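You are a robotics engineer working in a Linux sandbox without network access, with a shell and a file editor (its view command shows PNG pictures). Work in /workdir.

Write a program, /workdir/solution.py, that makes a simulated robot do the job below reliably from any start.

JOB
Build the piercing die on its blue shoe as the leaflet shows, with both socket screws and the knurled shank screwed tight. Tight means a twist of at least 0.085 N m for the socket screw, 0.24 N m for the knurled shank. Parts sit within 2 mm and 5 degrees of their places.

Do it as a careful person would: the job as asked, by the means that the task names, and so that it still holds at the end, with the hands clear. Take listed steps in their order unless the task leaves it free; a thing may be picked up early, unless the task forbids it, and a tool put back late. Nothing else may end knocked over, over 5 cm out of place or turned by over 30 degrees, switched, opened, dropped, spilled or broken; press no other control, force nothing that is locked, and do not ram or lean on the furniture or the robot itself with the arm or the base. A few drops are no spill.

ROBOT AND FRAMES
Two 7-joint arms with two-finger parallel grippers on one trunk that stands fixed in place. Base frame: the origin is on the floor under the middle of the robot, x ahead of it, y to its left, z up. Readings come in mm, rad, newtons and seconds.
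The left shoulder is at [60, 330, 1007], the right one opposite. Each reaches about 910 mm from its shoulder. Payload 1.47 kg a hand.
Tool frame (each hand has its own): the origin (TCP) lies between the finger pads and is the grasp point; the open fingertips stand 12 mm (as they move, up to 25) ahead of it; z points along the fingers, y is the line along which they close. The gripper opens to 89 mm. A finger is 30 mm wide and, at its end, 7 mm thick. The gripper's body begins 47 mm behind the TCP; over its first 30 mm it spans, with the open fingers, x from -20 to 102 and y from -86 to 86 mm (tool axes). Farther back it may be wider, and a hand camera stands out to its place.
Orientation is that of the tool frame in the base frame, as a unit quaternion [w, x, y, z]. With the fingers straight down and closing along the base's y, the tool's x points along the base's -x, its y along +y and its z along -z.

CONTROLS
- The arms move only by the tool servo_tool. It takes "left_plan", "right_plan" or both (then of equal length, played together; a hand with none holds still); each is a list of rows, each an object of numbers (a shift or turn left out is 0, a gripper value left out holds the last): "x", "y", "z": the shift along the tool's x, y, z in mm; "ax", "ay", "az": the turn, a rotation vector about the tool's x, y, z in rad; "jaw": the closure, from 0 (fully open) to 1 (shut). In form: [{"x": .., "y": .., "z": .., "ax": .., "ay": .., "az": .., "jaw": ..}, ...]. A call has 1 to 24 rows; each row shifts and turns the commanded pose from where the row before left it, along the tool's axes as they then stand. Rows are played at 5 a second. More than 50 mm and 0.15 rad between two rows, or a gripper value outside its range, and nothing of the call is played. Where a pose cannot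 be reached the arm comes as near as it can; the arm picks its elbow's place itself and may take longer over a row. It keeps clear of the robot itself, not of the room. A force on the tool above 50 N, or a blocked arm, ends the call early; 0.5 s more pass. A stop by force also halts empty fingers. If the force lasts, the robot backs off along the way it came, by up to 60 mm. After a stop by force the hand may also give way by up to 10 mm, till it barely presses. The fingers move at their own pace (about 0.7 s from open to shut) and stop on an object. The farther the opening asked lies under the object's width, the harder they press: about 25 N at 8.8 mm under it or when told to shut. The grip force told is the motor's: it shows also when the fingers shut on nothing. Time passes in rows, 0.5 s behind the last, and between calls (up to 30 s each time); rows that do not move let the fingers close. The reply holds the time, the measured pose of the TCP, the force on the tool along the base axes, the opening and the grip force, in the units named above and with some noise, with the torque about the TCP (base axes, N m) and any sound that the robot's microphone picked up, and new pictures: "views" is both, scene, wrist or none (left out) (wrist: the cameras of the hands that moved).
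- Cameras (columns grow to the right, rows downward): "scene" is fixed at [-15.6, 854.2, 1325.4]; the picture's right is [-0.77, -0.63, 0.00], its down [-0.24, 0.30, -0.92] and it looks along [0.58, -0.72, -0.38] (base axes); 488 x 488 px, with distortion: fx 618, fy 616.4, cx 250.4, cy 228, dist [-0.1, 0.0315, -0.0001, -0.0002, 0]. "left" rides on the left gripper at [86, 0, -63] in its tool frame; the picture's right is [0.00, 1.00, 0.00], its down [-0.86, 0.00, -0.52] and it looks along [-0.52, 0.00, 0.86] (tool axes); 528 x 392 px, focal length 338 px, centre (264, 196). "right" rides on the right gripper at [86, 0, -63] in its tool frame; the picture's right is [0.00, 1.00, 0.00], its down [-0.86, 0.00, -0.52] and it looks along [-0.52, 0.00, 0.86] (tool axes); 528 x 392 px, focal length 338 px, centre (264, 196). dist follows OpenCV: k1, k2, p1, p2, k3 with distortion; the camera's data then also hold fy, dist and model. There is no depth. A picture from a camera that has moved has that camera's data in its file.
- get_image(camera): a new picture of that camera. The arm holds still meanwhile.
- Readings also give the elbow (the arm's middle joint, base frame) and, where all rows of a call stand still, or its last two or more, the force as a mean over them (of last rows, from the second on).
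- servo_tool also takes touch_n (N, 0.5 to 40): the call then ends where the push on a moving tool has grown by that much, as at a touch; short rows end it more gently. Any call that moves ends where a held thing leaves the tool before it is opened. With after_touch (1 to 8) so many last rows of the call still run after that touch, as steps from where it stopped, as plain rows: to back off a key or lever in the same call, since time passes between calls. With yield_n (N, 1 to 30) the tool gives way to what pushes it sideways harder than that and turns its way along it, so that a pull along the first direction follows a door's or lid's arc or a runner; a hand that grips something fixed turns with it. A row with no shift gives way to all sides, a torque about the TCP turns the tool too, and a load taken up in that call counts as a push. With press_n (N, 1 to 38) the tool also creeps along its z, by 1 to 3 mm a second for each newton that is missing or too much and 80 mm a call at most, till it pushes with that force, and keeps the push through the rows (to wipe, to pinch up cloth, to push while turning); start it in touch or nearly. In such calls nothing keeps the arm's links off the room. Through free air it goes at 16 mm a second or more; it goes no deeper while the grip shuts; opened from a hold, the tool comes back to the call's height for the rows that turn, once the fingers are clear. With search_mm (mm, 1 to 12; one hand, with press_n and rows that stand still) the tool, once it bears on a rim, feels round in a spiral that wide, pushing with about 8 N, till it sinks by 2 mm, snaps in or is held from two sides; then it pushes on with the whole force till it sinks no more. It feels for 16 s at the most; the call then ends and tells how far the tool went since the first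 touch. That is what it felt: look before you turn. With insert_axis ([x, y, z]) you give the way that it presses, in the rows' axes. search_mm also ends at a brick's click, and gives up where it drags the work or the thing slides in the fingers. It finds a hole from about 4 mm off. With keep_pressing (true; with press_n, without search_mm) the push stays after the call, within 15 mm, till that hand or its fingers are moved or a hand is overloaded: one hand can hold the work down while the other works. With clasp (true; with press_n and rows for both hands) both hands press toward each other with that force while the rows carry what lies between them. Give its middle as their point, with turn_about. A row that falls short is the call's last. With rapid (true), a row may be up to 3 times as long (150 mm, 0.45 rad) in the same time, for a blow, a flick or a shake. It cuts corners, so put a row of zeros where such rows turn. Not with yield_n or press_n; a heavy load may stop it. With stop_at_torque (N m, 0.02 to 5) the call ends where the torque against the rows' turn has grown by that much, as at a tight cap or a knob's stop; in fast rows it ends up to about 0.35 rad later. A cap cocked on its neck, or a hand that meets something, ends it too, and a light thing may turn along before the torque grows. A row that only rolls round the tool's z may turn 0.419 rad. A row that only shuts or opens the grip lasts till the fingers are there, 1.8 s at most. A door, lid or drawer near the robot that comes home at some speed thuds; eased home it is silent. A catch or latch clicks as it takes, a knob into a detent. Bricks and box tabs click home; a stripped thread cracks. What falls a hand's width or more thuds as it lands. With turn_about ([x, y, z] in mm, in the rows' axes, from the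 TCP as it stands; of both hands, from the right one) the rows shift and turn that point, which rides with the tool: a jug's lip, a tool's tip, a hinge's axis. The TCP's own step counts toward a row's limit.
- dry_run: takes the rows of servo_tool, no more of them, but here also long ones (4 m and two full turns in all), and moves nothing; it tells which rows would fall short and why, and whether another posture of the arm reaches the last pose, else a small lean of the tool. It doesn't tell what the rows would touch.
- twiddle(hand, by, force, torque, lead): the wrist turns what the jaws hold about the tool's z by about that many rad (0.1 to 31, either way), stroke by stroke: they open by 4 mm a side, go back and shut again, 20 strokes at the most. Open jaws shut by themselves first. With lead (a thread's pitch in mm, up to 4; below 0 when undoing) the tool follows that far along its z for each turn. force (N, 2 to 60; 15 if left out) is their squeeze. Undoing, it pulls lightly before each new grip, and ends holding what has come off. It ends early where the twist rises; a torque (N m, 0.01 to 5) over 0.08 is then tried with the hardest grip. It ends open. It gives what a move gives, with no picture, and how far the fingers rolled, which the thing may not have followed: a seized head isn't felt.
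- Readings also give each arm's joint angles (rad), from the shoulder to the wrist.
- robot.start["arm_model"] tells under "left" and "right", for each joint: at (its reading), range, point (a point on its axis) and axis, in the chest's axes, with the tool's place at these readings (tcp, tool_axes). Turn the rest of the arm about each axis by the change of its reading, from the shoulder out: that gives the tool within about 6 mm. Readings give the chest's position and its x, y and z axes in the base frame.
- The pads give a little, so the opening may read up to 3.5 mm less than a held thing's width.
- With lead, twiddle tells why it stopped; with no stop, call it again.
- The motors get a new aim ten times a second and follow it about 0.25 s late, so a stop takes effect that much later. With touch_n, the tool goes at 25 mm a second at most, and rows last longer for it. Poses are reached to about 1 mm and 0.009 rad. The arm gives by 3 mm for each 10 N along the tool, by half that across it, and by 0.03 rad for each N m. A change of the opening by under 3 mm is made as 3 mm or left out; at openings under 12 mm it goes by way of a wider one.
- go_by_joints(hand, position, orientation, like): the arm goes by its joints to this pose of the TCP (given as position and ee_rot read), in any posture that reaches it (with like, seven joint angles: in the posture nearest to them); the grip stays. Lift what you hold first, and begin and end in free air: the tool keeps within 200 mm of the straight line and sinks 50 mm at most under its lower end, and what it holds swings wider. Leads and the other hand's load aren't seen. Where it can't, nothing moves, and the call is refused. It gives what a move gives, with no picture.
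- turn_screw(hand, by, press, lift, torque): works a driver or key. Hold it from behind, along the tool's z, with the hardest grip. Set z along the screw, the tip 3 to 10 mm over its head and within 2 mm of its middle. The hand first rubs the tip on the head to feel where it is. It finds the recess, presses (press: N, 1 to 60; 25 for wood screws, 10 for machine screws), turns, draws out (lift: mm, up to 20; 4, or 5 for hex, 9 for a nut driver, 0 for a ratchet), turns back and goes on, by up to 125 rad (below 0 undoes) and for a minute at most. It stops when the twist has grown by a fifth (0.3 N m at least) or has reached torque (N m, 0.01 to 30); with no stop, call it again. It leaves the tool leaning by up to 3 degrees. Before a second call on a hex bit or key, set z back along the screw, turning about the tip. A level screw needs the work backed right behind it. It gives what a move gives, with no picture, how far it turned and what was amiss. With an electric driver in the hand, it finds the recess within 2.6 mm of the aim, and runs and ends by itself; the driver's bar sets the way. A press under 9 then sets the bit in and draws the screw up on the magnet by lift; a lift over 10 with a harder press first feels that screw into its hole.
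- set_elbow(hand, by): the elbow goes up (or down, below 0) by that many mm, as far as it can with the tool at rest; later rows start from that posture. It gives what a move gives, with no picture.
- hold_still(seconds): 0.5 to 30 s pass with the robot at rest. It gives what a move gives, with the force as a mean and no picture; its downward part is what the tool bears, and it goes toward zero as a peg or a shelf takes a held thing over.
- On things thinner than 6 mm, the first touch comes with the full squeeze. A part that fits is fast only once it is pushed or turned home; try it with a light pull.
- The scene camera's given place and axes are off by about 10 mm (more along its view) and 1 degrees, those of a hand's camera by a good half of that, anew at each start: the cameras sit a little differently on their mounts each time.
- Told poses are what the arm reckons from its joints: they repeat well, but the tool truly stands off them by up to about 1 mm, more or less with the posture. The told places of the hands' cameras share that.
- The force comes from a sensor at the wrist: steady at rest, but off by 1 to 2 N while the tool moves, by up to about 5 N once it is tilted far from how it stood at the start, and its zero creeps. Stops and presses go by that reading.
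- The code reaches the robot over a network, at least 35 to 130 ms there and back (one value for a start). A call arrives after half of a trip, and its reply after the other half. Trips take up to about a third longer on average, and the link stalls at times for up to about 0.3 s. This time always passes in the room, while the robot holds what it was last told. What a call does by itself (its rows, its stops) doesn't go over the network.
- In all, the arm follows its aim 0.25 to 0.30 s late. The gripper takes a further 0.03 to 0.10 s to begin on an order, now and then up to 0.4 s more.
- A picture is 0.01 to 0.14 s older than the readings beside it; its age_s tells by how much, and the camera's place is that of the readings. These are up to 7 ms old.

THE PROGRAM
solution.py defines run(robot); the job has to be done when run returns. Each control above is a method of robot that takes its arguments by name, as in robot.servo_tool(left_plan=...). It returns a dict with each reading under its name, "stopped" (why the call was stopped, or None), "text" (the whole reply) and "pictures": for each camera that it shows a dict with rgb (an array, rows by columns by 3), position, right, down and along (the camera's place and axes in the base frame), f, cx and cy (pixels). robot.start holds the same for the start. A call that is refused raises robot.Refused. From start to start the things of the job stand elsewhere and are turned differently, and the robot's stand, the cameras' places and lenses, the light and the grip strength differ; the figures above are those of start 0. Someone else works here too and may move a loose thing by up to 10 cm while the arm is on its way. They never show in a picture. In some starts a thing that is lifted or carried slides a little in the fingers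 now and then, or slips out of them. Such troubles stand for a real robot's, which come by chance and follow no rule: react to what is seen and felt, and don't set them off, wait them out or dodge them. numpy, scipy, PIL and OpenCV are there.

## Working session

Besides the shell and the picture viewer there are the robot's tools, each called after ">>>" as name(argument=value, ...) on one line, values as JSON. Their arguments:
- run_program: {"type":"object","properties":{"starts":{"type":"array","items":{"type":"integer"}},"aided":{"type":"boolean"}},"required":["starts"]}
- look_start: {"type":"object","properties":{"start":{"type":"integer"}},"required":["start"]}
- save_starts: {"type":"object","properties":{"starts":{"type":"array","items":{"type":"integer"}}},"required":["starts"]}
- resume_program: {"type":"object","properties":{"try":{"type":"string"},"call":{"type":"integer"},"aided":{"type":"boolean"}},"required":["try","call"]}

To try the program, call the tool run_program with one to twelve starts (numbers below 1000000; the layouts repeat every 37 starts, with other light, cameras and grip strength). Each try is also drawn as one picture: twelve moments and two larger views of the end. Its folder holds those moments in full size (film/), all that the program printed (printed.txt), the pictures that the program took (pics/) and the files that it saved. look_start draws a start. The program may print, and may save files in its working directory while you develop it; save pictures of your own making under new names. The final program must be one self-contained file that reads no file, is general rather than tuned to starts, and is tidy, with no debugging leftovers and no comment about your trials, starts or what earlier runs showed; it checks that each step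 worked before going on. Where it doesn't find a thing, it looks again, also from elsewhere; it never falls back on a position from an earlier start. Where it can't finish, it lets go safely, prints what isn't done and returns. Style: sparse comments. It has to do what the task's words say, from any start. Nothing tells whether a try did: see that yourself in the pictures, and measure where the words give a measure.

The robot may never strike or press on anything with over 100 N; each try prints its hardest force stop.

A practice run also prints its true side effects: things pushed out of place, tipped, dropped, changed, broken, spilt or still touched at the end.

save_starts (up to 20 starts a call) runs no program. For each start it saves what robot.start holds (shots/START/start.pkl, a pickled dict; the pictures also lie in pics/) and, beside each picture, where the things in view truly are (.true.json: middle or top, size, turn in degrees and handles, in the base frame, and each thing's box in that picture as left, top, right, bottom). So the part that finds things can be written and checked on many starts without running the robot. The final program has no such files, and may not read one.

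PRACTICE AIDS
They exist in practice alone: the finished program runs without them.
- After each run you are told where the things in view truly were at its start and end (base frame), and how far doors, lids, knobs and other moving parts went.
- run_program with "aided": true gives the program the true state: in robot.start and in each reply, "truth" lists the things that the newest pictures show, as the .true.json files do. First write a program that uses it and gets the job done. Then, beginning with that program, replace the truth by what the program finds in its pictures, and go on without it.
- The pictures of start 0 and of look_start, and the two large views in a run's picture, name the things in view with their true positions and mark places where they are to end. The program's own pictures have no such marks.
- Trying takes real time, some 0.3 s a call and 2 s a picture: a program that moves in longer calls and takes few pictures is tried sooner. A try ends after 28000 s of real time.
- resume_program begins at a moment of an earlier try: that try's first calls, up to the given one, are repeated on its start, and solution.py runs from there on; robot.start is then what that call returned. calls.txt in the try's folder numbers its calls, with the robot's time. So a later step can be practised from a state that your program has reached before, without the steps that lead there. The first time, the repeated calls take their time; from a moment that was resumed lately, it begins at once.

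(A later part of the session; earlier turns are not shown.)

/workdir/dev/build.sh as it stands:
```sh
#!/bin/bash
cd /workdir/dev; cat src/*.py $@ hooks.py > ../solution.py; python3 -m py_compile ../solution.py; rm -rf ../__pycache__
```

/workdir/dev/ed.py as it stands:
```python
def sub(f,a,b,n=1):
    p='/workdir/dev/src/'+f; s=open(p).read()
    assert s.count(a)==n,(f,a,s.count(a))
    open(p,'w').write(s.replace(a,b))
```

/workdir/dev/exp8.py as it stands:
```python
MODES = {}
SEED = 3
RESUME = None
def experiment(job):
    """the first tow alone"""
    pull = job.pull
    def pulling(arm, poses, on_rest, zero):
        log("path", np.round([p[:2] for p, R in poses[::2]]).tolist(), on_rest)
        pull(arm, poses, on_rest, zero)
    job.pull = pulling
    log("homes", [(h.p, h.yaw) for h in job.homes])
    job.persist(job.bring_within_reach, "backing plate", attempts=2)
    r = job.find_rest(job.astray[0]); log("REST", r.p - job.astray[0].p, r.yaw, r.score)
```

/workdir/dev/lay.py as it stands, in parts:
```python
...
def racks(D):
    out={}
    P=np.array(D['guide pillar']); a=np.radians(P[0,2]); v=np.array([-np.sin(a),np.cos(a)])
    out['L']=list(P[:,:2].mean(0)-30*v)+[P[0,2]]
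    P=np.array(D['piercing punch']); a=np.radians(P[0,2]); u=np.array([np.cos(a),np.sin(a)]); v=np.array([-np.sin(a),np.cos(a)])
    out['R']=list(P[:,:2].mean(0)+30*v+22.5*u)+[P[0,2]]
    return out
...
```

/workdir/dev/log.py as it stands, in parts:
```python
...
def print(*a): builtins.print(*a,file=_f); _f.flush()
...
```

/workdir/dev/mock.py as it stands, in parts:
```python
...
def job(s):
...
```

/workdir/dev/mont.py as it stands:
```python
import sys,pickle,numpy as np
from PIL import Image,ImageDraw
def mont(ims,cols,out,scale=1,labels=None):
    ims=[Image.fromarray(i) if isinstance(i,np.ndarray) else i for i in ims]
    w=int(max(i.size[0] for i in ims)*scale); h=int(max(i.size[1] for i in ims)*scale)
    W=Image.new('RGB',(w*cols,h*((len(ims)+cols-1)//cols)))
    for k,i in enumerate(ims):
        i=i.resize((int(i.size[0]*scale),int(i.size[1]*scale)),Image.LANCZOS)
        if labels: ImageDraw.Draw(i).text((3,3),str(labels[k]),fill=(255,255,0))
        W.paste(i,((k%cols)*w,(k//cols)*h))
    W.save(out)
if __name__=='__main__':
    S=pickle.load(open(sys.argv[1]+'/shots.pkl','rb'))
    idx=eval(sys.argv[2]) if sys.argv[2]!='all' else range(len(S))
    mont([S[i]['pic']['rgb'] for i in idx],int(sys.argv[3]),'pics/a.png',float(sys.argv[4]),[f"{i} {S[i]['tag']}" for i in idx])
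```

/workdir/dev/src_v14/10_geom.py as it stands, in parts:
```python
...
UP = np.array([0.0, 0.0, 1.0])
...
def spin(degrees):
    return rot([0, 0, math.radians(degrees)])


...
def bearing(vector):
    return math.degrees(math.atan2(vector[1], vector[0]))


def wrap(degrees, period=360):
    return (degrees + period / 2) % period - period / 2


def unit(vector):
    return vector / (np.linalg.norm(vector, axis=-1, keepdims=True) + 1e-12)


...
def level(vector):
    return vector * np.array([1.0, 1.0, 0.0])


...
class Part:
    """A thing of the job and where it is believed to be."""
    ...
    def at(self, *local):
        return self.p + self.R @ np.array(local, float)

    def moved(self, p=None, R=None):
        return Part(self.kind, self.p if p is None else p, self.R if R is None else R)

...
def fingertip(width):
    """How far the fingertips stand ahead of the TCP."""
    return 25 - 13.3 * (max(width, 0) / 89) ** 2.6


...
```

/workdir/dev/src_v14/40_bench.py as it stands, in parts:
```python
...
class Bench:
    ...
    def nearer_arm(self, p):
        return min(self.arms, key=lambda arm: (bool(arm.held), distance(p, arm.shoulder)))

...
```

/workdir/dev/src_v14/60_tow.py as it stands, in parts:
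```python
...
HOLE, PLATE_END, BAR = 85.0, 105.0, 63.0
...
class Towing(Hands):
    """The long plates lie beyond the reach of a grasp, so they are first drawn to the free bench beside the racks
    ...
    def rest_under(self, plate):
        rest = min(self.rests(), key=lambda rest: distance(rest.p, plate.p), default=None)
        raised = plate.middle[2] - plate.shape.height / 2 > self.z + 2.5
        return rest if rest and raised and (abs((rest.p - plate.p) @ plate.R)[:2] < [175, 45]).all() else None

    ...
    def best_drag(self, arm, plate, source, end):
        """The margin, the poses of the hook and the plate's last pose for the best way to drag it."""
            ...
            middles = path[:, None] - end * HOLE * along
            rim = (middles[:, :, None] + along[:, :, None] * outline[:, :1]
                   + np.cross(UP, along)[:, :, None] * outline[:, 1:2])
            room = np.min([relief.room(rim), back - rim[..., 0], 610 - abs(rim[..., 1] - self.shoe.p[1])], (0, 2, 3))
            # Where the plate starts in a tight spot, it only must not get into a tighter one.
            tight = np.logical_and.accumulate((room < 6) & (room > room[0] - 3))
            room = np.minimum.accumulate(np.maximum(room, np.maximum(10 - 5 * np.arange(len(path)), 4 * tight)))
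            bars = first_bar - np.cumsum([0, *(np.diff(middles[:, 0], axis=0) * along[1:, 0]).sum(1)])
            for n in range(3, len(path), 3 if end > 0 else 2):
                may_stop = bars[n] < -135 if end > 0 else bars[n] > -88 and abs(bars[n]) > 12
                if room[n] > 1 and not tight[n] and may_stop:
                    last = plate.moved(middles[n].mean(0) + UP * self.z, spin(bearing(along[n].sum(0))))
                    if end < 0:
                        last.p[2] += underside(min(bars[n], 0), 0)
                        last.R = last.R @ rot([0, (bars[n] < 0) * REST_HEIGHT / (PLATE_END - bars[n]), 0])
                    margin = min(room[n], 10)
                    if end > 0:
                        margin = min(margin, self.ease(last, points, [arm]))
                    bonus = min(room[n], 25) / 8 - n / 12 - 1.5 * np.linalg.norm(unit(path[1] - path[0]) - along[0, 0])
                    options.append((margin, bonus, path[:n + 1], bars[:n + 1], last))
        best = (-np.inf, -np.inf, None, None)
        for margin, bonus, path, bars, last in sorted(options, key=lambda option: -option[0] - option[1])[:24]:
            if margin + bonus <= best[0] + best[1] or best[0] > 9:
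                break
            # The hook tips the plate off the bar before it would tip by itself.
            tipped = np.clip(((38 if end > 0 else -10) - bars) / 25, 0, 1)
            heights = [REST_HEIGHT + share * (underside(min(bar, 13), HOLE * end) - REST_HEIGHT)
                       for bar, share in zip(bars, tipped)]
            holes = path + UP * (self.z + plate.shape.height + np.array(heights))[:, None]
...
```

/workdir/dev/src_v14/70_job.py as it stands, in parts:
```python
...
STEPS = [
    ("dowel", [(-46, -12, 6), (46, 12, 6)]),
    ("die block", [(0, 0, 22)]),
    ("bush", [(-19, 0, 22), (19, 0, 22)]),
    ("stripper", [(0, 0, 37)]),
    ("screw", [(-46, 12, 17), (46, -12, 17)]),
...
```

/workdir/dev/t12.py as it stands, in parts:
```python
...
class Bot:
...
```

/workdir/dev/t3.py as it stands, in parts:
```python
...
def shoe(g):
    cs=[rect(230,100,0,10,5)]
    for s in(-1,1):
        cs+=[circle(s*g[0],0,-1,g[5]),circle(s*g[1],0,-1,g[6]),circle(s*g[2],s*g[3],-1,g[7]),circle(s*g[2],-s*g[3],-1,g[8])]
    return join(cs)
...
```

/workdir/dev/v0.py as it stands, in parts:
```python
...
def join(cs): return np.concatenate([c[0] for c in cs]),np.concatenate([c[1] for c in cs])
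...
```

```bash
cd /workdir/runs; grep -h " rest \[" 0[2-3]*/log.txt | wc -l; for d in 02[5-9]* 03*; do [ -f $d/log.txt ] && grep -H " tow \| rest \[" $d/log.txt | head -4 | cut -c1-120; done | head -100
```

```text
812
025_start57/log.txt:  18    55 tow backing plate 1 10 31 27 [ 766.06 -461.92  741.01] -125 
025_start57/log.txt:  32   118   guess rest [ 862.84 -208.92  747.51] [0. 0. 1.] 1.07 0.55 
025_start57/log.txt:  32   118   guess rest [ 862.84 -208.92  747.51] [0. 0. 1.] 1.07 0.55 
025_start57/log.txt:  32   118   guess rest [ 862.84 -208.92  747.51] [0. 0. 1.] 1.07 0.55 
025_start58/log.txt:  18    56 tow backing plate -1 10 10 -6 [ 822.42 -263.75  749.94] -89 
025_start58/log.txt:  27   110 tow backing plate 1 10 31 23 [ 755.11 -504.11  739.6 ] -122 
025_start58/log.txt:  42   157   guess rest [ 820.62 -257.72  746.1 ] [0. 0. 1.] 1.22 0.65 
025_start58/log.txt:  42   157   guess rest [ 820.8  -258.04  745.22] [ 0.01 -0.05  1.  ] 1.11 0.68 
025_start59/log.txt:  18    55 tow backing plate -1 9.3 6 2 [ 846.61 -261.92  752.09] -92 
025_start59/log.txt:  27   102 tow backing plate 1 8.9 31 35 [ 761.34 -504.42  739.09] -125 
025_start59/log.txt:  88   245 tow punch plate 1 10 25 3 [781.64 320.71 739.09] 116 
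025_start60/log.txt:  18    56 tow backing plate 1 10 28 41 [ 786.49 -404.08  739.5 ] -123 
025_start60/log.txt:  74   202 tow punch plate 1 10 28 3 [784.76 341.35 739.5 ] 115 
026_start61/log.txt:  18    57 tow backing plate 1 10 22 41 [ 785.62 -373.61  740.5 ] -115 
026_start61/log.txt:  31   116   guess rest [ 860.05 -183.86  747.  ] [0. 0. 1.] 1.07 0.61 
026_start61/log.txt:  31   116   guess rest [ 860.37 -183.54  747.49] [0.01 0.04 1.  ] 0.95 0.63 
026_start61/log.txt:  31   116 found rest [ 860.05 -183.86  747.  ] [0. 0. 1.] -16.9 T[] 
026_start62/log.txt:  18    57 tow backing plate -1 8.5 6 19 [ 870.47 -182.21  752.89] -91 
026_start62/log.txt:  27   103 tow backing plate 1 9.5 40 29 [ 763.45 -505.02  739.89] -129 
026_start62/log.txt:  40   147   guess rest [ 868.1  -175.76  746.39] [0. 0. 1.] 1.21 0.72 
026_start62/log.txt:  40   147   guess rest [ 868.26 -176.84  746.18] [ 0.01 -0.02  1.  ] 1.01 0.66 
026_start63/log.txt:  18    55 tow backing plate -1 9.8 4 19 [ 835.04 -177.6   751.52] -79 
026_start63/log.txt:  27   102 tow backing plate 1 10 40 53 [ 731.73 -526.14  738.52] -119 
026_start63/log.txt:  40   149   guess rest [ 833.1  -160.62  745.02] [0. 0. 1.] 1.27 0.71 
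026_start63/log.txt:  40   149   guess rest [ 833.07 -160.34  746.71] [ 0.03 -0.01  1.  ] 1.14 0.72 
026_start64/log.txt:  18    56 tow backing plate 1 10 40 42 [ 747.84 -509.04  740.11] -119 
026_start64/log.txt:  32   120   guess rest [ 850.4  -169.75  746.61] [0. 0. 1.] 1.04 0.55 
026_start64/log.txt:  32   120   guess rest [ 850.4  -169.74  746.61] [0. 0. 1.] 1.03 0.55 
026_start64/log.txt:  32   120   guess rest [ 850.4  -169.74  746.61] [0. 0. 1.] 1.03 0.55 
026_start65/log.txt:  18    60 tow backing plate 1 7.2 34 64 [ 740.25 -501.53  739.21] -112 
026_start65/log.txt:  32   130   guess rest [ 832.61 -199.88  745.71] [0. 0. 1.] 1.25 0.74 
026_start65/log.txt:  32   130   guess rest [ 832.59 -199.76  746.37] [ 0.01 -0.    1.  ] 1.1 0.73 
026_start65/log.txt:  32   130 found rest [ 832.61 -199.88  745.71] [0. 0. 1.] -13.8 T[] 
026_start66/log.txt:  18    56 tow backing plate -1 6.4 4 4 [ 858.61 -211.12  752.54] -105 
026_start66/log.txt:  27   108 tow backing plate 1 5.3 34 39 [ 789.21 -476.32  739.54] -126 
026_start66/log.txt:  40   158   guess rest [ 861.97 -200.07  746.04] [0. 0. 1.] 1.24 0.73 
026_start66/log.txt:  40   158   guess rest [ 861.88 -199.78  747.03] [ 0.01 -0.01  1.  ] 1.07 0.7 
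026_start67/log.txt:  18    55 tow backing plate 1 9.1 34 51 [ 742.44 -497.9   739.58] -122 
026_start67/log.txt:  32   118   guess rest [ 847.28 -221.49  746.08] [0. 0. 1.] 1.3 0.75 
026_start67/log.txt:  32   118   guess rest [ 847.21 -221.39  746.68] [-0.01 -0.    1.  ] 1.15 0.73 
026_start67/log.txt:  32   118 found rest [ 847.28 -221.49  746.08] [0. 0. 1.] -15.0 T[] 
026_start68/log.txt:  18    58 tow backing plate 1 10 22 26 [ 761.51 -415.76  740.08] -112 
026_start68/log.txt:  31   118   guess rest [ 823.38 -218.34  746.58] [0. 0. 1.] 1.26 0.73 
026_start68/log.txt:  31   118   guess rest [ 823.55 -218.84  744.36] [-0.01  0.06  1.  ] 1.04 0.65 
026_start68/log.txt:  31   118 found rest [ 823.38 -218.34  746.58] [0. 0. 1.] -11.8 T[] 
027_start69/log.txt:  18    56 tow backing plate 1 9.8 31 28 [ 773.08 -451.32  740.5 ] -118 
027_start69/log.txt:  32   119   guess rest [ 856.98 -194.55  747.  ] [0. 0. 1.] 1.25 0.75 
027_start69/log.txt:  32   119   guess rest [ 856.93 -194.46  747.12] [-0.    0.01  1.  ] 1.1 0.74 
027_start69/log.txt:  32   119 found rest [ 856.98 -194.55  747.  ] [0. 0. 1.] -164.6 T[] 
027_start70/log.txt:  18    57 tow backing plate 1 7.6 25 43 [ 783.32 -360.61  739.47] -110 
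027_start70/log.txt:  29   111 tow backing plate 1 4.0 7 -9 [ 756.51 -414.89  739.47] -96 
027_start70/log.txt:  40   153   guess rest [ 835.72 -157.07  745.97] [0. 0. 1.] 1.24 0.73 
027_start70/log.txt:  40   153   guess rest [ 835.9  -156.74  743.81] [ 0.03 -0.05  1.  ] 1.05 0.67 
027_start71/log.txt:  18    56 tow backing plate 1 10 37 41 [ 754.85 -485.13  740.04] -122 
027_start71/log.txt:  32   122   guess rest [ 849.75 -176.72  746.54] [0. 0. 1.] 1.15 0.63 
027_start71/log.txt:  32   122   guess rest [ 849.97 -177.21  744.67] [-0.03  0.04  1.  ] 1.0 0.62 
027_start71/log.txt:  32   122 found rest [ 849.75 -176.72  746.54] [0. 0. 1.] -166.7 T[] 
027_start72/log.txt:  18    58 tow backing plate -1 10 4 15 [ 850.06 -240.5   752.62] -87 
027_start72/log.txt:  27   101 tow backing plate 1 9.7 34 25 [ 763.18 -509.43  739.62] -125 
027_start72/log.txt:  38   136 tow backing plate 1 8.0 31 -4 [ 747.07 -549.35  739.62] -123 
027_start72/log.txt:  51   177   guess rest [ 845.4  -224.68  746.12] [0. 0. 1.] 1.16 0.7 
027_start73/log.txt:  18    58 tow backing plate 1 9.0 28 53 [ 779.34 -406.06  740.12] -116 
027_start73/log.txt:  32   121   guess rest [ 832.03 -174.43  746.62] [0. 0. 1.] 1.27 0.75 
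027_start73/log.txt:  32   121   guess rest [ 831.88 -174.18  747.85] [ 0.01 -0.    1.  ] 1.12 0.74 
027_start73/log.txt:  32   121 found rest [ 832.03 -174.43  746.62] [0. 0. 1.] -176.4 T[] 
027_start74/log.txt:  18    55 tow backing plate -1 10 4 18 [ 832.38 -190.44  752.71] -83 
027_start74/log.txt:  27   101 tow backing plate 1 8.9 34 52 [ 761.08 -482.17  739.71] -118 
027_start74/log.txt:  40   153   guess rest [ 829.53 -177.39  746.21] [0. 0. 1.] 1.19 0.72 
027_start74/log.txt:  40   153   guess rest [ 829.56 -177.39  747.48] [ 0.04 -0.03  1.  ] 1.07 0.74 
027_start75/log.txt:  18    58 tow backing plate 1 10 34 42 [ 774.98 -453.93  739.85] -119 
027_start75/log.txt:  32   122   guess rest [ 878.47 -155.66  746.35] [0. 0. 1.] 1.22 0.63 
027_start75/log.txt:  32   122   guess rest [ 878.5  -156.31  745.29] [-0.    0.06  1.  ] 1.07 0.61 
027_start75/log.txt:  32   122 found rest [ 878.47 -155.66  746.35] [0. 0. 1.] -4.0 T[] 
027_start76/log.txt:  18    56 tow backing plate 1 10 28 38 [ 769.38 -441.53  739.41] -118 
027_start76/log.txt:  32   117   guess rest [ 836.13 -221.4   745.91] [0. 0. 1.] 1.23 0.71 
027_start76/log.txt:  32   117   guess rest [ 836.12 -220.92  743.92] [ 0.   -0.01  1.  ] 1.07 0.69 
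027_start76/log.txt:  32   117 found rest [ 836.13 -221.4   745.91] [0. 0. 1.] -168.5 T[] 
028_start77/log.txt:  18    55 tow backing plate 1 10 31 52 [ 759.37 -457.07  739.07] -123 
028_start77/log.txt:  32   116   guess rest [ 855.17 -210.9   745.57] [0. 0. 1.] 1.18 0.63 
028_start77/log.txt:  32   116   guess rest [ 855.08 -210.55  747.71] [ 0.   -0.02  1.  ] 1.14 0.73 
028_start77/log.txt:  32   116 found rest [ 855.17 -210.9   745.57] [0. 0. 1.] -3.4 T[] 
028_start78/log.txt:  18    55 tow backing plate -1 5.5 4 20 [ 888.95 -156.89  752.1 ] -79 
028_start78/log.txt:  27    99 tow backing plate 1 5.4 40 30 [ 769.41 -493.97  739.1 ] -123 
028_start78/log.txt:  40   149   guess rest [ 883.84 -143.31  745.6 ] [0. 0. 1.] 1.24 0.72 
028_start78/log.txt:  40   149   guess rest [ 883.88 -143.55  745.85] [ 0.   -0.01  1.  ] 1.09 0.71 
028_start79/log.txt:  18    54 tow backing plate -1 9.4 12 21 [ 805.27 -234.6   749.01] -97 
028_start79/log.txt:  27   108 tow backing plate 1 9.2 34 61 [ 725.36 -540.64  740.03] -114 
028_start79/log.txt:  40   158   guess rest [ 810.37 -212.87  746.53] [0. 0. 1.] 1.19 0.65 
028_start79/log.txt:  40   158   guess rest [ 810.27 -212.72  747.64] [ 0.02 -0.02  1.  ] 1.09 0.69 
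028_start80/log.txt:  18    58 tow backing plate -1 10 12 -19 [ 805.32 -280.69  749.16] -99 
028_start80/log.txt:  27   113 tow backing plate 1 10 28 34 [ 738.82 -520.75  740.18] -116 
028_start80/log.txt:  42   158   guess rest [ 809.06 -257.94  746.68] [0. 0. 1.] 1.17 0.7 
028_start80/log.txt:  42   158   guess rest [ 809.21 -257.86  744.58] [-0.01 -0.05  1.  ] 1.0 0.67 
028_start81/log.txt:  18    57 tow backing plate 1 10 31 15 [ 775.81 -463.84  739.14] -121 
028_start81/log.txt:  32   116   guess rest [ 860.31 -210.59  745.64] [0. 0. 1.] 1.19 0.66 
028_start81/log.txt:  32   116   guess rest [ 860.35 -210.76  744.05] [-0.04  0.    1.  ] 1.1 0.71 
028_start81/log.txt:  32   116 found rest [ 860.31 -210.59  745.64] [0. 0. 1.] -171.4 T[] 
028_start82/log.txt:  18    56 tow backing plate 1 10 34 39 [ 750.25 -482.39  739.7 ] -120 
028_start82/log.txt:  32   117   guess rest [ 815.39 -215.38  746.2 ] [0. 0. 1.] 1.24 0.72 
028_start82/log.txt:  32   117   guess rest [ 815.37 -215.3   746.71] [0.01 0.01 1.  ] 1.13 0.74 
```

```bash
cd /workdir/dev; nproc; cat mock.py | head -40; cat > t41.py <<'E'
import mock, core, time, sys
from mock import *
from t12 import Bot
G=core.__dict__
G['log']=lambda *a:None
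def offsets(J,plate,source,poses):
    rest=J.rest_under(plate)
    if not rest: return None
    holes=np.array([p+UP*6.4+R@[-15,0,fingertip(0)] for p,R in poses])*[1,1,0]
    d=unit(plate.R[:,0]*[1,1,0]); bar=level(rest.p)+BAR*d
    along=np.tile(d,(2,1)); out=[]
    for a,b in zip(holes,holes[1:]):
        along=unit(along*[[130],[190]]+(b-a))
        u=((bar-b)*along).sum(1)
        if u.mean()>-190: out.append(np.cross(along,bar-b)[:,2])
    out=np.array(out); k=abs(out).max(1).argmax()
    return out[k].round(), round(wrap(bearing(holes[1]-holes[0])-bearing(d)))
def first(J,plate):
    arm=J.nearer_arm(plate.p); outward = plate if plate.R[1, 0] * arm.sign > 0 else plate.moved(R=plate.R @ spin(180))
    m,poses,last=J.best_drag(arm,outward,plate,1); tag=''
    if m<7:
        push=J.best_drag(arm,outward,plate,-1)
        if push[0]>m+1:
            tag='PUSH%d(%.1f) '%(len(push[1]),m); outward=push[2]; m,poses,last=J.best_drag(arm,outward,plate,1)
    return '%s m=%.1f n=%d %s'%(tag,m,len(poses or []),offsets(J,outward,plate,poses) if poses else None), last
for s in eval(sys.argv[1]):
    J=job(s); B=J.robot=Bot(J); t=time.time()
    b=[p for p in J.loose if p.kind=='backing plate'][0]
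    txt,last=first(J,b); b.p,b.R=last.p,last.R
    for kind,seats in STEPS[:7]:
        J.loose=[p for p in J.loose if p.kind!=kind]
        J.built+=[Part(kind,J.shoe.at(*l),J.shoe.R) for l in seats]
    pp=[p for p in J.loose if p.kind=='punch plate'][0]
    print(s,'B',txt,'| P',first(J,pp)[0],'cpu %.0f'%(time.time()-t),flush=True)
E
N=$(nproc); export OMP_NUM_THREADS=1 OPENBLAS_NUM_THREADS=1; time (seq 0 36 | timeout 500 xargs -P $N -I{} python3 t41.py "[{}]" | sort -n > /tmp/off_before.txt); cat /tmp/off_before.txt
```

```text
2
from core import *
from lay import things, racks
import pickle
NAMES={'die block':'die block','stripper bridge':'stripper','punch plate':'punch plate','backing plate':'backing plate','die spring':'spring','die bush':'bush'}
class R0:
    start=pickle.load(open('/workdir/shots/0/start.pkl','rb'))
def job(s):
    J=Job(R0); D=things(s); K=racks(D)
    J.shoe=Part('shoe',[710,-50,740],spin(-90))
    for side,k in(('left','L'),('right','R')):
        r=Part('rack',[*K[k][:2],740],spin(K[k][2])); J.racks[side]=r
        J.loose+=[Part(kind,r.at(u,v,z),r.R) for kind,u,v,z in RACKS[side]]
    for n,k in NAMES.items():
        for p in D.get(n,[]):
            z=13 if 'plate' in k else 0
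            J.loose.append(Part(k,[p[0],p[1],740+z],spin(p[2])))
            if z: J.homes.append(Part('rest',[p[0],p[1],740],spin(p[2]+90))); J.loose.append(J.homes[-1].moved())
    return J
0 B PUSH4(-8.5)  m=9.6 n=34 (array([ 4., 10.]), -14) | P  m=10.0 n=28 (array([ 5., -3.]), 0) cpu 7
1 B  m=5.6 n=34 (array([0., 0.]), 0) | P  m=10.0 n=28 (array([ 5., -3.]), 0) cpu 6
2 B  m=10.0 n=28 (array([-3., 19.]), 0) | P  m=10.0 n=37 (array([ 2., -9.]), 0) cpu 2
3 B  m=10.0 n=31 (array([ 8., 14.]), -14) | P  m=10.0 n=25 (array([ 2., -9.]), 0) cpu 3
4 B PUSH4(-3.3)  m=4.3 n=37 (array([ 2., 11.]), -14) | P  m=10.0 n=34 (array([ -8., -14.]), 14) cpu 7
5 B PUSH12(-10.1)  m=8.1 n=34 (array([19., 19.]), 0) | P  m=10.0 n=25 (array([ 2., -9.]), 0) cpu 76
6 B PUSH12(-13.0)  m=10.0 n=28 (array([0., 0.]), 0) | P  m=10.0 n=25 (array([ 5., -3.]), 0) cpu 41
7 B  m=10.0 n=31 (array([ 4., 17.]), -14) | P  m=10.0 n=25 (array([ -5., -29.]), 14) cpu 1
8 B  m=10.0 n=31 (array([-5.,  3.]), 0) | P  m=10.0 n=25 (array([ -5., -29.]), 14) cpu 2
9 B PUSH10(-9.7)  m=10.0 n=31 (array([ 2., -6.]), 22) | P  m=10.0 n=25 (array([ -5., -29.]), 14) cpu 38
10 B  m=10.0 n=22 (array([-2.,  9.]), 0) | P  m=10.0 n=31 (array([11.,  7.]), -10) cpu 3
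11 B  m=10.0 n=31 (array([-11.,  -7.]), 10) | P  m=10.0 n=28 (array([ 5., -3.]), 0) cpu 2
12 B  m=10.0 n=25 (array([ 4., 17.]), -14) | P  m=10.0 n=25 (array([ 5., -3.]), 0) cpu 2
13 B PUSH4(5.3)  m=9.9 n=31 (array([-7., -2.]), 10) | P  m=10.0 n=28 (array([ -4., -17.]), 14) cpu 8
14 B  m=8.1 n=37 (array([-6., -9.]), 10) | P  m=10.0 n=22 (array([ 2., -9.]), 0) cpu 4
15 B  m=10.0 n=25 (array([-2.,  9.]), 0) | P  m=10.0 n=25 (array([ 2., -9.]), 0) cpu 2
16 B  m=10.0 n=28 (array([ 4., 17.]), -14) | P  m=10.0 n=34 (array([-0., -0.]), 0) cpu 2
17 B  m=7.5 n=40 (array([27., 53.]), -45) | P  m=10.0 n=25 (array([ -5., -29.]), 14) cpu 1
18 B PUSH6(-10.1)  m=10.0 n=28 (array([-2., -6.]), 10) | P  m=10.0 n=28 (array([ 5., -3.]), 0) cpu 11
19 B  m=10.0 n=28 (array([-2.,  1.]), 0) | P  m=10.0 n=25 (array([  3., -19.]), 0) cpu 2
20 B  m=10.0 n=31 (array([0., 0.]), 0) | P  m=10.0 n=43 (array([0., 0.]), 0) cpu 1
21 B PUSH10(-7.7)  m=10.0 n=34 (array([ 1., -3.]), 11) | P  m=10.0 n=22 (array([ 6., 10.]), -10) cpu 29
22 B PUSH10(-13.0)  m=10.0 n=31 (array([-12., -16.]), 11) | P  m=10.0 n=25 (array([  3., -19.]), 0) cpu 16
23 B  m=10.0 n=28 (array([-5.,  3.]), 0) | P  m=10.0 n=25 (array([  3., -19.]), 0) cpu 2
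24 B  m=10.0 n=22 (array([-2.,  1.]), 0) | P  m=10.0 n=25 (array([ -5., -29.]), 14) cpu 2
25 B PUSH6(-7.0)  m=9.2 n=40 (array([0., 0.]), 0) | P  m=10.0 n=25 (array([ 5., -3.]), 0) cpu 6
26 B PUSH4(2.8)  m=10.0 n=37 (array([ 8., 21.]), -28) | P  m=10.0 n=28 (array([11.,  7.]), -10) cpu 8
27 B  m=10.0 n=43 (array([14., 31.]), -28) | P  m=10.0 n=25 (array([  3., -19.]), 0) cpu 2
28 B PUSH6(3.7)  m=9.9 n=25 (array([-2., -6.]), 10) | P  m=10.0 n=25 (array([ 2., -9.]), 0) cpu 14
29 B PUSH6(-11.9)  m=5.0 n=28 (array([-2., -6.]), 10) | P  m=10.0 n=25 (array([11., 15.]), -20) cpu 23
30 B  m=9.8 n=25 (array([0., 0.]), 0) | P  m=10.0 n=34 (array([-14., -31.]), 28) cpu 2
31 B  m=10.0 n=22 (array([-2.,  1.]), 0) | P  m=10.0 n=28 (array([ -5., -29.]), 14) cpu 2
32 B  m=10.0 n=31 (array([ 5., 29.]), -14) | P  m=10.0 n=22 (array([ 2., -1.]), 0) cpu 1
33 B PUSH4(6.7)  m=10.0 n=25 (array([13., 38.]), -45) | P  m=10.0 n=25 (array([  3., -19.]), 0) cpu 6
34 B  m=10.0 n=37 (array([ 4., 17.]), -14) | P  m=10.0 n=22 (array([ 2., -9.]), 0) cpu 2
35 B PUSH4(-3.4)  m=9.9 n=34 (array([-1.,  0.]), 0) | P  m=10.0 n=34 (array([ 5., -3.]), 0) cpu 3
36 B  m=9.9 n=28 (array([-5.,  3.]), 0) | P  m=10.0 n=31 (array([-0., -0.]), 0) cpu 2
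real	3m1.929s
user	5m34.137s
sys	0m2.822s
```

```bash
cd /workdir/dev; cat > t42.py <<'E'
from core import *
def path_of(veer,run,bend,n=43):
    s=np.arange(0,430,10.0)
    a=np.radians(-((bend+veer)*np.clip((s-run)/90,0,1)-veer)); st=10*np.stack([np.cos(a),np.sin(a),0*s],1)
    return (np.cumsum(st,0)-st[0])[:n]
def sim(path,stiff,L,bar0=-22):
    d=np.array([1.,0,0]); out=[]; bar=np.array([bar0,0,0.])
    for k,(a,b) in enumerate(zip(path,path[1:])):
        if k>=stiff: d=unit(d*L+b-a)
        if (bar-b)@d>-190: out.append(np.cross(d,bar-b)[2])
    return max(out,key=abs), bearing(d)
p=path_of(-28,50,60,25); print(p[-1])
for st in (0,7):
    for L in (130,190,250): print(st,L,np.round(sim(p,st,L)))
for veer in (-45,-28,-14,0,10,20,32):
  for run in (50,110,170,230):
    print(veer,run,' | '.join('%3d %3d -> %3d %3d'%(sim(path_of(veer,run,b),0,130)[0],sim(path_of(veer,run,b),0,190)[0],sim(path_of(veer,run,b),7,130)[0],sim(path_of(veer,run,b),7,190)[0]) for b in (0,30,60)))
E
python3 t42.py; cd ../runs;  grep -H " tow \|found backing\|found punch plate" 0*_start{17,54,91,27,64,30,67,7,81,32,69}/log.txt | cut -c1-140 | tail -50
```

```text
[ 156.11 -173.75    0.  ]
0 130 [ 21. -44.]
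0 190 [ 40. -36.]
0 250 [ 56. -30.]
7 130 [ 41. -40.]
7 190 [ 58. -32.]
7 250 [ 74. -26.]
-45 50  28  34 ->  52  55 |  28  42 ->  56  66 |  31  53 ->  60  80
-45 110  30  44 ->  58  69 |  29  46 ->  58  71 |  29  48 ->  58  74
-45 170  29  47 ->  58  73 |  29  47 ->  58  73 |  29  47 ->  58  73
-45 230  29  47 ->  58  73 |  29  47 ->  58  73 |  29  47 ->  58  73
-28 50  17  21 ->  33  35 |  18  29 ->  37  46 |  20  39 ->  40  57
-28 110  18  27 ->  36  43 |  18  29 ->  36  45 |  18  30 ->  36  47
-28 170  18  28 ->  36  45 |  18  28 ->  36  45 |  18  28 ->  36  45
-28 230  18  28 ->  36  45 |  18  28 ->  36  45 |  18  28 ->  36  45
-14 50   8  10 ->  17  18 |  10  19 ->  20  28 |  12  29 ->  23  39
-14 110   8  13 ->  18  21 |   8  14 ->  18  23 |   8  16 ->  18  25
-14 170   8  14 ->  18  22 |   8  14 ->  18  22 |   8  14 ->  18  22
-14 230   8  14 ->  18  22 |   8  14 ->  18  22 |   8  14 ->  18  22
0 50   0   0 ->   0   0 |   1   8 ->   3   9 |   4  19 ->   6  21
0 110   0   0 ->   0   0 |  -1   1 ->  -1   1 |  -4   2 ->  -4   2
0 170   0   0 ->   0   0 |   0   0 ->   0   0 |   0   0 ->   0   0
0 230   0   0 ->   0   0 |   0   0 ->   0   0 |   0   0 ->   0   0
10 50  -6  -7 -> -12 -13 |  -7  -6 -> -12  -9 | -10  12 -> -13   9
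10 110  -6  -9 -> -13 -15 |  -9  -9 -> -15 -15 | -11  -9 -> -17 -14
10 170  -6 -10 -> -13 -16 |  -6 -10 -> -13 -16 |  -6 -10 -> -13 -16
10 230  -6 -10 -> -13 -16 |  -6 -10 -> -13 -16 |  -6 -10 -> -13 -16
20 50 -12 -15 -> -24 -25 | -13 -13 -> -25 -21 | -16 -12 -> -25 -19
20 110 -12 -19 -> -26 -31 | -15 -18 -> -28 -30 | -20 -18 -> -32 -29
20 170 -12 -20 -> -26 -32 | -12 -20 -> -26 -32 | -12 -20 -> -26 -32
20 230 -12 -20 -> -26 -32 | -12 -20 -> -26 -32 | -12 -20 -> -26 -32
32 50 -20 -24 -> -38 -40 | -21 -21 -> -38 -35 | -22 -20 -> -39 -32
32 110 -21 -31 -> -41 -49 | -23 -30 -> -44 -48 | -31 -30 -> -56 -47
32 170 -20 -33 -> -41 -51 | -20 -33 -> -41 -51 | -20 -33 -> -41 -51
32 230 -20 -33 -> -41 -51 | -20 -33 -> -41 -51 | -20 -33 -> -41 -51
010_start17/log.txt:  18    54 tow backing plate 1 8.3 43 30 [ 736.89 -529.35  740.23] -115 
010_start17/log.txt:  28   114 found backing plate [ 721.71 -519.8   744.23] [0. 0. 1.] -103.7 T[[722,-519,744,-104,0]] 
023_start54/log.txt:  18    59 tow backing plate 1 7.8 43 30 [ 738.61 -529.58  740.09] -114 
023_start54/log.txt:  30   118 found backing plate [ 723.38 -522.23  744.09] [0. 0. 1.] -104.0 T[] 
023_start54/log.txt: 277   682 tow punch plate 1 10 25 1 [803.2  279.88 740.09] 117 
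023_start54/log.txt: 288   712 found punch plate [788.   270.94 745.09] [0. 0. 1.] -75.0 T[] 
023_start54/log.txt: 288   712 tow punch plate 1 7.4 4 2 [780.22 299.92 740.09] 105 
023_start54/log.txt: 298   738 found punch plate [782.48 296.42 745.09] [0. 0. 1.] -75.0 T[] 
026_start64/log.txt:  18    56 tow backing plate 1 10 40 42 [ 747.84 -509.04  740.11] -119 
026_start64/log.txt:  29   110 found backing plate [ 733.13 -502.19  744.11] [0. 0. 1.] -108.4 T[] 
026_start64/log.txt: 281   667 tow punch plate 1 10 25 -10 [783.05 284.58 740.11] 128 
026_start64/log.txt: 292   698 found punch plate [754.9  270.36 745.11] [0. 0. 1.] -73.4 T[] 
026_start64/log.txt: 292   698 tow punch plate 1 4.0 10 2 [729.19 356.61 740.11] 107 
026_start64/log.txt: 303   730 found punch plate [729.52 359.37 745.11] [0. 0. 1.] -72.4 T[] 
026_start67/log.txt:  18    55 tow backing plate 1 9.1 34 51 [ 742.44 -497.9   739.58] -122 
026_start67/log.txt:  29   107 found backing plate [ 742.93 -496.87  743.58] [0. 0. 1.] -119.8 T[] 
026_start67/log.txt: 273   668 tow punch plate 1 10 34 1 [789.4  381.67 739.58] 114 
026_start67/log.txt: 286   703 found punch plate [775.12 379.51 744.58] [0. 0. 1.] -74.8 T[] 
016_start7/log.txt:  18    56 tow backing plate 1 10 37 15 [ 763.63 -505.58  739.5 ] -126 
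016_start7/log.txt:  29   105 found backing plate [ 749.52 -496.48  743.5 ] [0. 0. 1.] -114.8 T[[750,-496,744,-115,0]] 
028_start81/log.txt:  18    57 tow backing plate 1 10 31 15 [ 775.81 -463.84  739.14] -121 
028_start81/log.txt:  29   106 found backing plate [ 764.15 -456.22  743.14] [0. 0. 1.] -111.2 T[] 
028_start81/log.txt: 293   738 tow punch plate 1 10 25 3 [788.63 316.81 739.14] 115 
028_start81/log.txt: 306   772 found punch plate [772.22 310.32 744.14] [0. 0. 1.] -78.2 T[] 
027_start69/log.txt:  18    56 tow backing plate 1 9.8 31 28 [ 773.08 -451.32  740.5 ] -118 
027_start69/log.txt:  29   108 found backing plate [ 758.68 -441.59  744.5 ] [0. 0. 1.] -105.5 T[] 
027_start69/log.txt: 275   700 tow punch plate 1 10 25 0 [787.97 307.86 740.5 ] 108 
027_start69/log.txt: 288   734 found punch plate [779.97 308.19 745.5 ] [0. 0. 1.] -77.3 T[] grep: 0*_start91/log.txt: No such file or directory
grep: 0*_start30/log.txt: No such file or directory
grep: 0*_start32/log.txt: No such file or directory
```

```bash
cd /workdir/dev; cat > t43.py <<'E'
import mock, core, time, sys
from mock import *
from t12 import Bot
from itertools import product as _p
G=core.__dict__
G['log']=lambda *a:None
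orig=Towing.trails
shapes=list(_p((-45, -28, -14, 0, 10, 20, 32), (50, 110, 170, 230), (0, 30, 60)))
def only(k):
    def t(self,plate,end):
        for i,x in enumerate(orig(self,plate,end)):
            if end<0 or i==k: yield x
    Towing.trails=t
s=int(sys.argv[1])
J=job(s); B=J.robot=Bot(J)
plate=[p for p in J.loose if p.kind=='backing plate'][0]
arm=J.nearer_arm(plate.p); outward = plate if plate.R[1, 0] * arm.sign > 0 else plate.moved(R=plate.R @ spin(180))
print(s,plate.p,plate.yaw,J.racks['right'].p,J.racks['right'].yaw)
for k,sh in enumerate(shapes):
    if sh[0]>0: continue
    only(k); m,poses,last=J.best_drag(arm,outward,plate,1)
    if m>0: print(s,sh,round(m,1),len(poses),last.p,round(last.yaw))
E
export OMP_NUM_THREADS=1 OPENBLAS_NUM_THREADS=1; time (python3 t43.py 33 > /tmp/o33 & python3 t43.py 17 > /tmp/o17; wait); cat /tmp/o33 /tmp/o17
```

```text
33 [ 837. -154.  753.] -70.0 [ 689.66 -282.81  740.  ] -101.0
33 (-45, 110, 60) 6.6 25 [ 773.86 -359.6   740.  ] -110
33 (-45, 170, 60) 6.7 28 [ 767.96 -391.02  740.  ] -110
33 (-45, 230, 30) 3.2 28 [ 776.59 -397.66  740.  ] -105
33 (-45, 230, 60) 6.6 28 [ 773.99 -395.99  740.  ] -107
33 (-28, 50, 60) 6.7 25 [ 785.02 -360.26  740.  ] -110
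33 (-28, 110, 60) 6.7 34 [ 764.37 -445.5   740.  ] -115
33 (-28, 170, 60) 5.8 40 [ 757.7  -505.69  740.  ] -116
33 (-14, 50, 60) 5.8 31 [ 773.75 -411.34  740.  ] -114
33 (-14, 110, 60) 5.8 43 [ 748.47 -520.45  740.  ] -119
33 (0, 50, 60) 5.5 34 [ 777.2 -433.3  740. ] -115
17 [ 853. -161.  753.] -61.0 [ 696.58 -279.46  740.  ] -98.0
17 (-45, 50, 60) 7.5 40 [ 749.   -501.82  740.  ] -114
17 (-45, 110, 60) 2.2 43 [ 748.33 -533.95  740.  ] -114
real	0m13.005s
user	0m17.420s
sys	0m0.397s
```

```bash
cd /workdir/dev; python3 - <<'E'
from ed import sub
sub('60_tow.py','''            for n in range(3, len(path), 3 if end > 0 else 2):
''','''            # A plate that leaves the bar sideways may roll the rest over.
            sideways = abs(np.cross(along[:, 1], plate.at(first_bar, 0, 0) - path)[bars > -PLATE_END, 2]).max(initial=0)
            for n in range(3, len(path), 3 if end > 0 else 2):
''')
sub('60_tow.py','''                    options.append((margin, bonus, path[:n + 1], bars[:n + 1], last))
''','''                    bonus -= np.clip((sideways - 22) / 3, 0, 3)
                    options.append((margin, bonus, path[:n + 1], bars[:n + 1], last))
''')
E
export OMP_NUM_THREADS=1 OPENBLAS_NUM_THREADS=1; time (echo 33 17 27 30 32 7 8 9 24 31 26 4 29 1 14 | tr ' ' '\n' | timeout 500 xargs -P 2 -I{} python3 t41.py "[{}]" | sort -n > /tmp/off_after.txt); for s in $(cut -d' ' -f1 /tmp/off_after.txt); do grep "^$s " /tmp/off_before.txt;  grep "^$s " /tmp/off_after.txt; echo; done
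```

```text
1 B  m=5.6 n=34 (array([0., 0.]), 0) | P  m=10.0 n=28 (array([ 5., -3.]), 0) cpu 6
1 B  m=5.6 n=34 (array([0., 0.]), 0) | P  m=10.0 n=28 (array([ 5., -3.]), 0) cpu 7

4 B PUSH4(-3.3)  m=4.3 n=37 (array([ 2., 11.]), -14) | P  m=10.0 n=34 (array([ -8., -14.]), 14) cpu 7
4 B PUSH4(-3.3)  m=4.3 n=37 (array([ 2., 11.]), -14) | P  m=10.0 n=34 (array([ -8., -14.]), 14) cpu 8

7 B  m=10.0 n=31 (array([ 4., 17.]), -14) | P  m=10.0 n=25 (array([ -5., -29.]), 14) cpu 1
7 B  m=10.0 n=31 (array([ 4., 17.]), -14) | P  m=10.0 n=31 (array([ -4., -17.]), 14) cpu 1

8 B  m=10.0 n=31 (array([-5.,  3.]), 0) | P  m=10.0 n=25 (array([ -5., -29.]), 14) cpu 2
8 B  m=10.0 n=31 (array([-5.,  3.]), 0) | P  m=10.0 n=31 (array([ -4., -17.]), 14) cpu 2

9 B PUSH10(-9.7)  m=10.0 n=31 (array([ 2., -6.]), 22) | P  m=10.0 n=25 (array([ -5., -29.]), 14) cpu 38
9 B PUSH10(-9.7)  m=10.0 n=31 (array([ 2., -6.]), 22) | P  m=10.0 n=31 (array([ -4., -17.]), 14) cpu 38

14 B  m=8.1 n=37 (array([-6., -9.]), 10) | P  m=10.0 n=22 (array([ 2., -9.]), 0) cpu 4
14 B  m=8.1 n=37 (array([-6., -9.]), 10) | P  m=10.0 n=22 (array([ 2., -9.]), 0) cpu 5

17 B  m=7.5 n=40 (array([27., 53.]), -45) | P  m=10.0 n=25 (array([ -5., -29.]), 14) cpu 1
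17 B  m=7.5 n=40 (array([27., 53.]), -45) | P  m=10.0 n=31 (array([ -4., -17.]), 14) cpu 1

24 B  m=10.0 n=22 (array([-2.,  1.]), 0) | P  m=10.0 n=25 (array([ -5., -29.]), 14) cpu 2
24 B  m=10.0 n=22 (array([-2.,  1.]), 0) | P  m=10.0 n=28 (array([ -4., -17.]), 14) cpu 2

26 B PUSH4(2.8)  m=10.0 n=37 (array([ 8., 21.]), -28) | P  m=10.0 n=28 (array([11.,  7.]), -10) cpu 8
26 B PUSH4(2.8)  m=10.0 n=37 (array([ 8., 21.]), -28) | P  m=10.0 n=28 (array([11.,  7.]), -10) cpu 9

27 B  m=10.0 n=43 (array([14., 31.]), -28) | P  m=10.0 n=25 (array([  3., -19.]), 0) cpu 2
27 B  m=10.0 n=43 (array([14., 31.]), -28) | P  m=10.0 n=25 (array([  3., -19.]), 0) cpu 2

29 B PUSH6(-11.9)  m=5.0 n=28 (array([-2., -6.]), 10) | P  m=10.0 n=25 (array([11., 15.]), -20) cpu 23
29 B PUSH6(-11.9)  m=5.0 n=28 (array([-2., -6.]), 10) | P  m=10.0 n=25 (array([11., 15.]), -20) cpu 22

30 B  m=9.8 n=25 (array([0., 0.]), 0) | P  m=10.0 n=34 (array([-14., -31.]), 28) cpu 2
30 B  m=9.8 n=25 (array([0., 0.]), 0) | P  m=10.0 n=40 (array([-16., -29.]), 28) cpu 2

31 B  m=10.0 n=22 (array([-2.,  1.]), 0) | P  m=10.0 n=28 (array([ -5., -29.]), 14) cpu 2
31 B  m=10.0 n=22 (array([-2.,  1.]), 0) | P  m=10.0 n=34 (array([ -4., -17.]), 14) cpu 2

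32 B  m=10.0 n=31 (array([ 5., 29.]), -14) | P  m=10.0 n=22 (array([ 2., -1.]), 0) cpu 1
32 B  m=10.0 n=40 (array([ 4., 17.]), -14) | P  m=10.0 n=22 (array([ 2., -1.]), 0) cpu 2

33 B PUSH4(6.7)  m=10.0 n=25 (array([13., 38.]), -45) | P  m=10.0 n=25 (array([  3., -19.]), 0) cpu 6
33 B PUSH4(5.8)  m=9.2 n=37 (array([-2., 18.]), -14) | P  m=10.0 n=25 (array([  3., -19.]), 0) cpu 6

real	1m1.714s
user	1m45.513s
sys	0m1.080s
```

```bash
cd /workdir/dev; sed -i 's/^    r = job.find_rest.*/    job.tidy_rests()/' exp8.py; ./build.sh exp8.py; python3 -c "print([(s,s%37) for s in (144,181,292,329,239,276,249,254)])"
```

```text
[(144, 33), (181, 33), (292, 33), (329, 33), (239, 17), (276, 17), (249, 27), (254, 32)]
```

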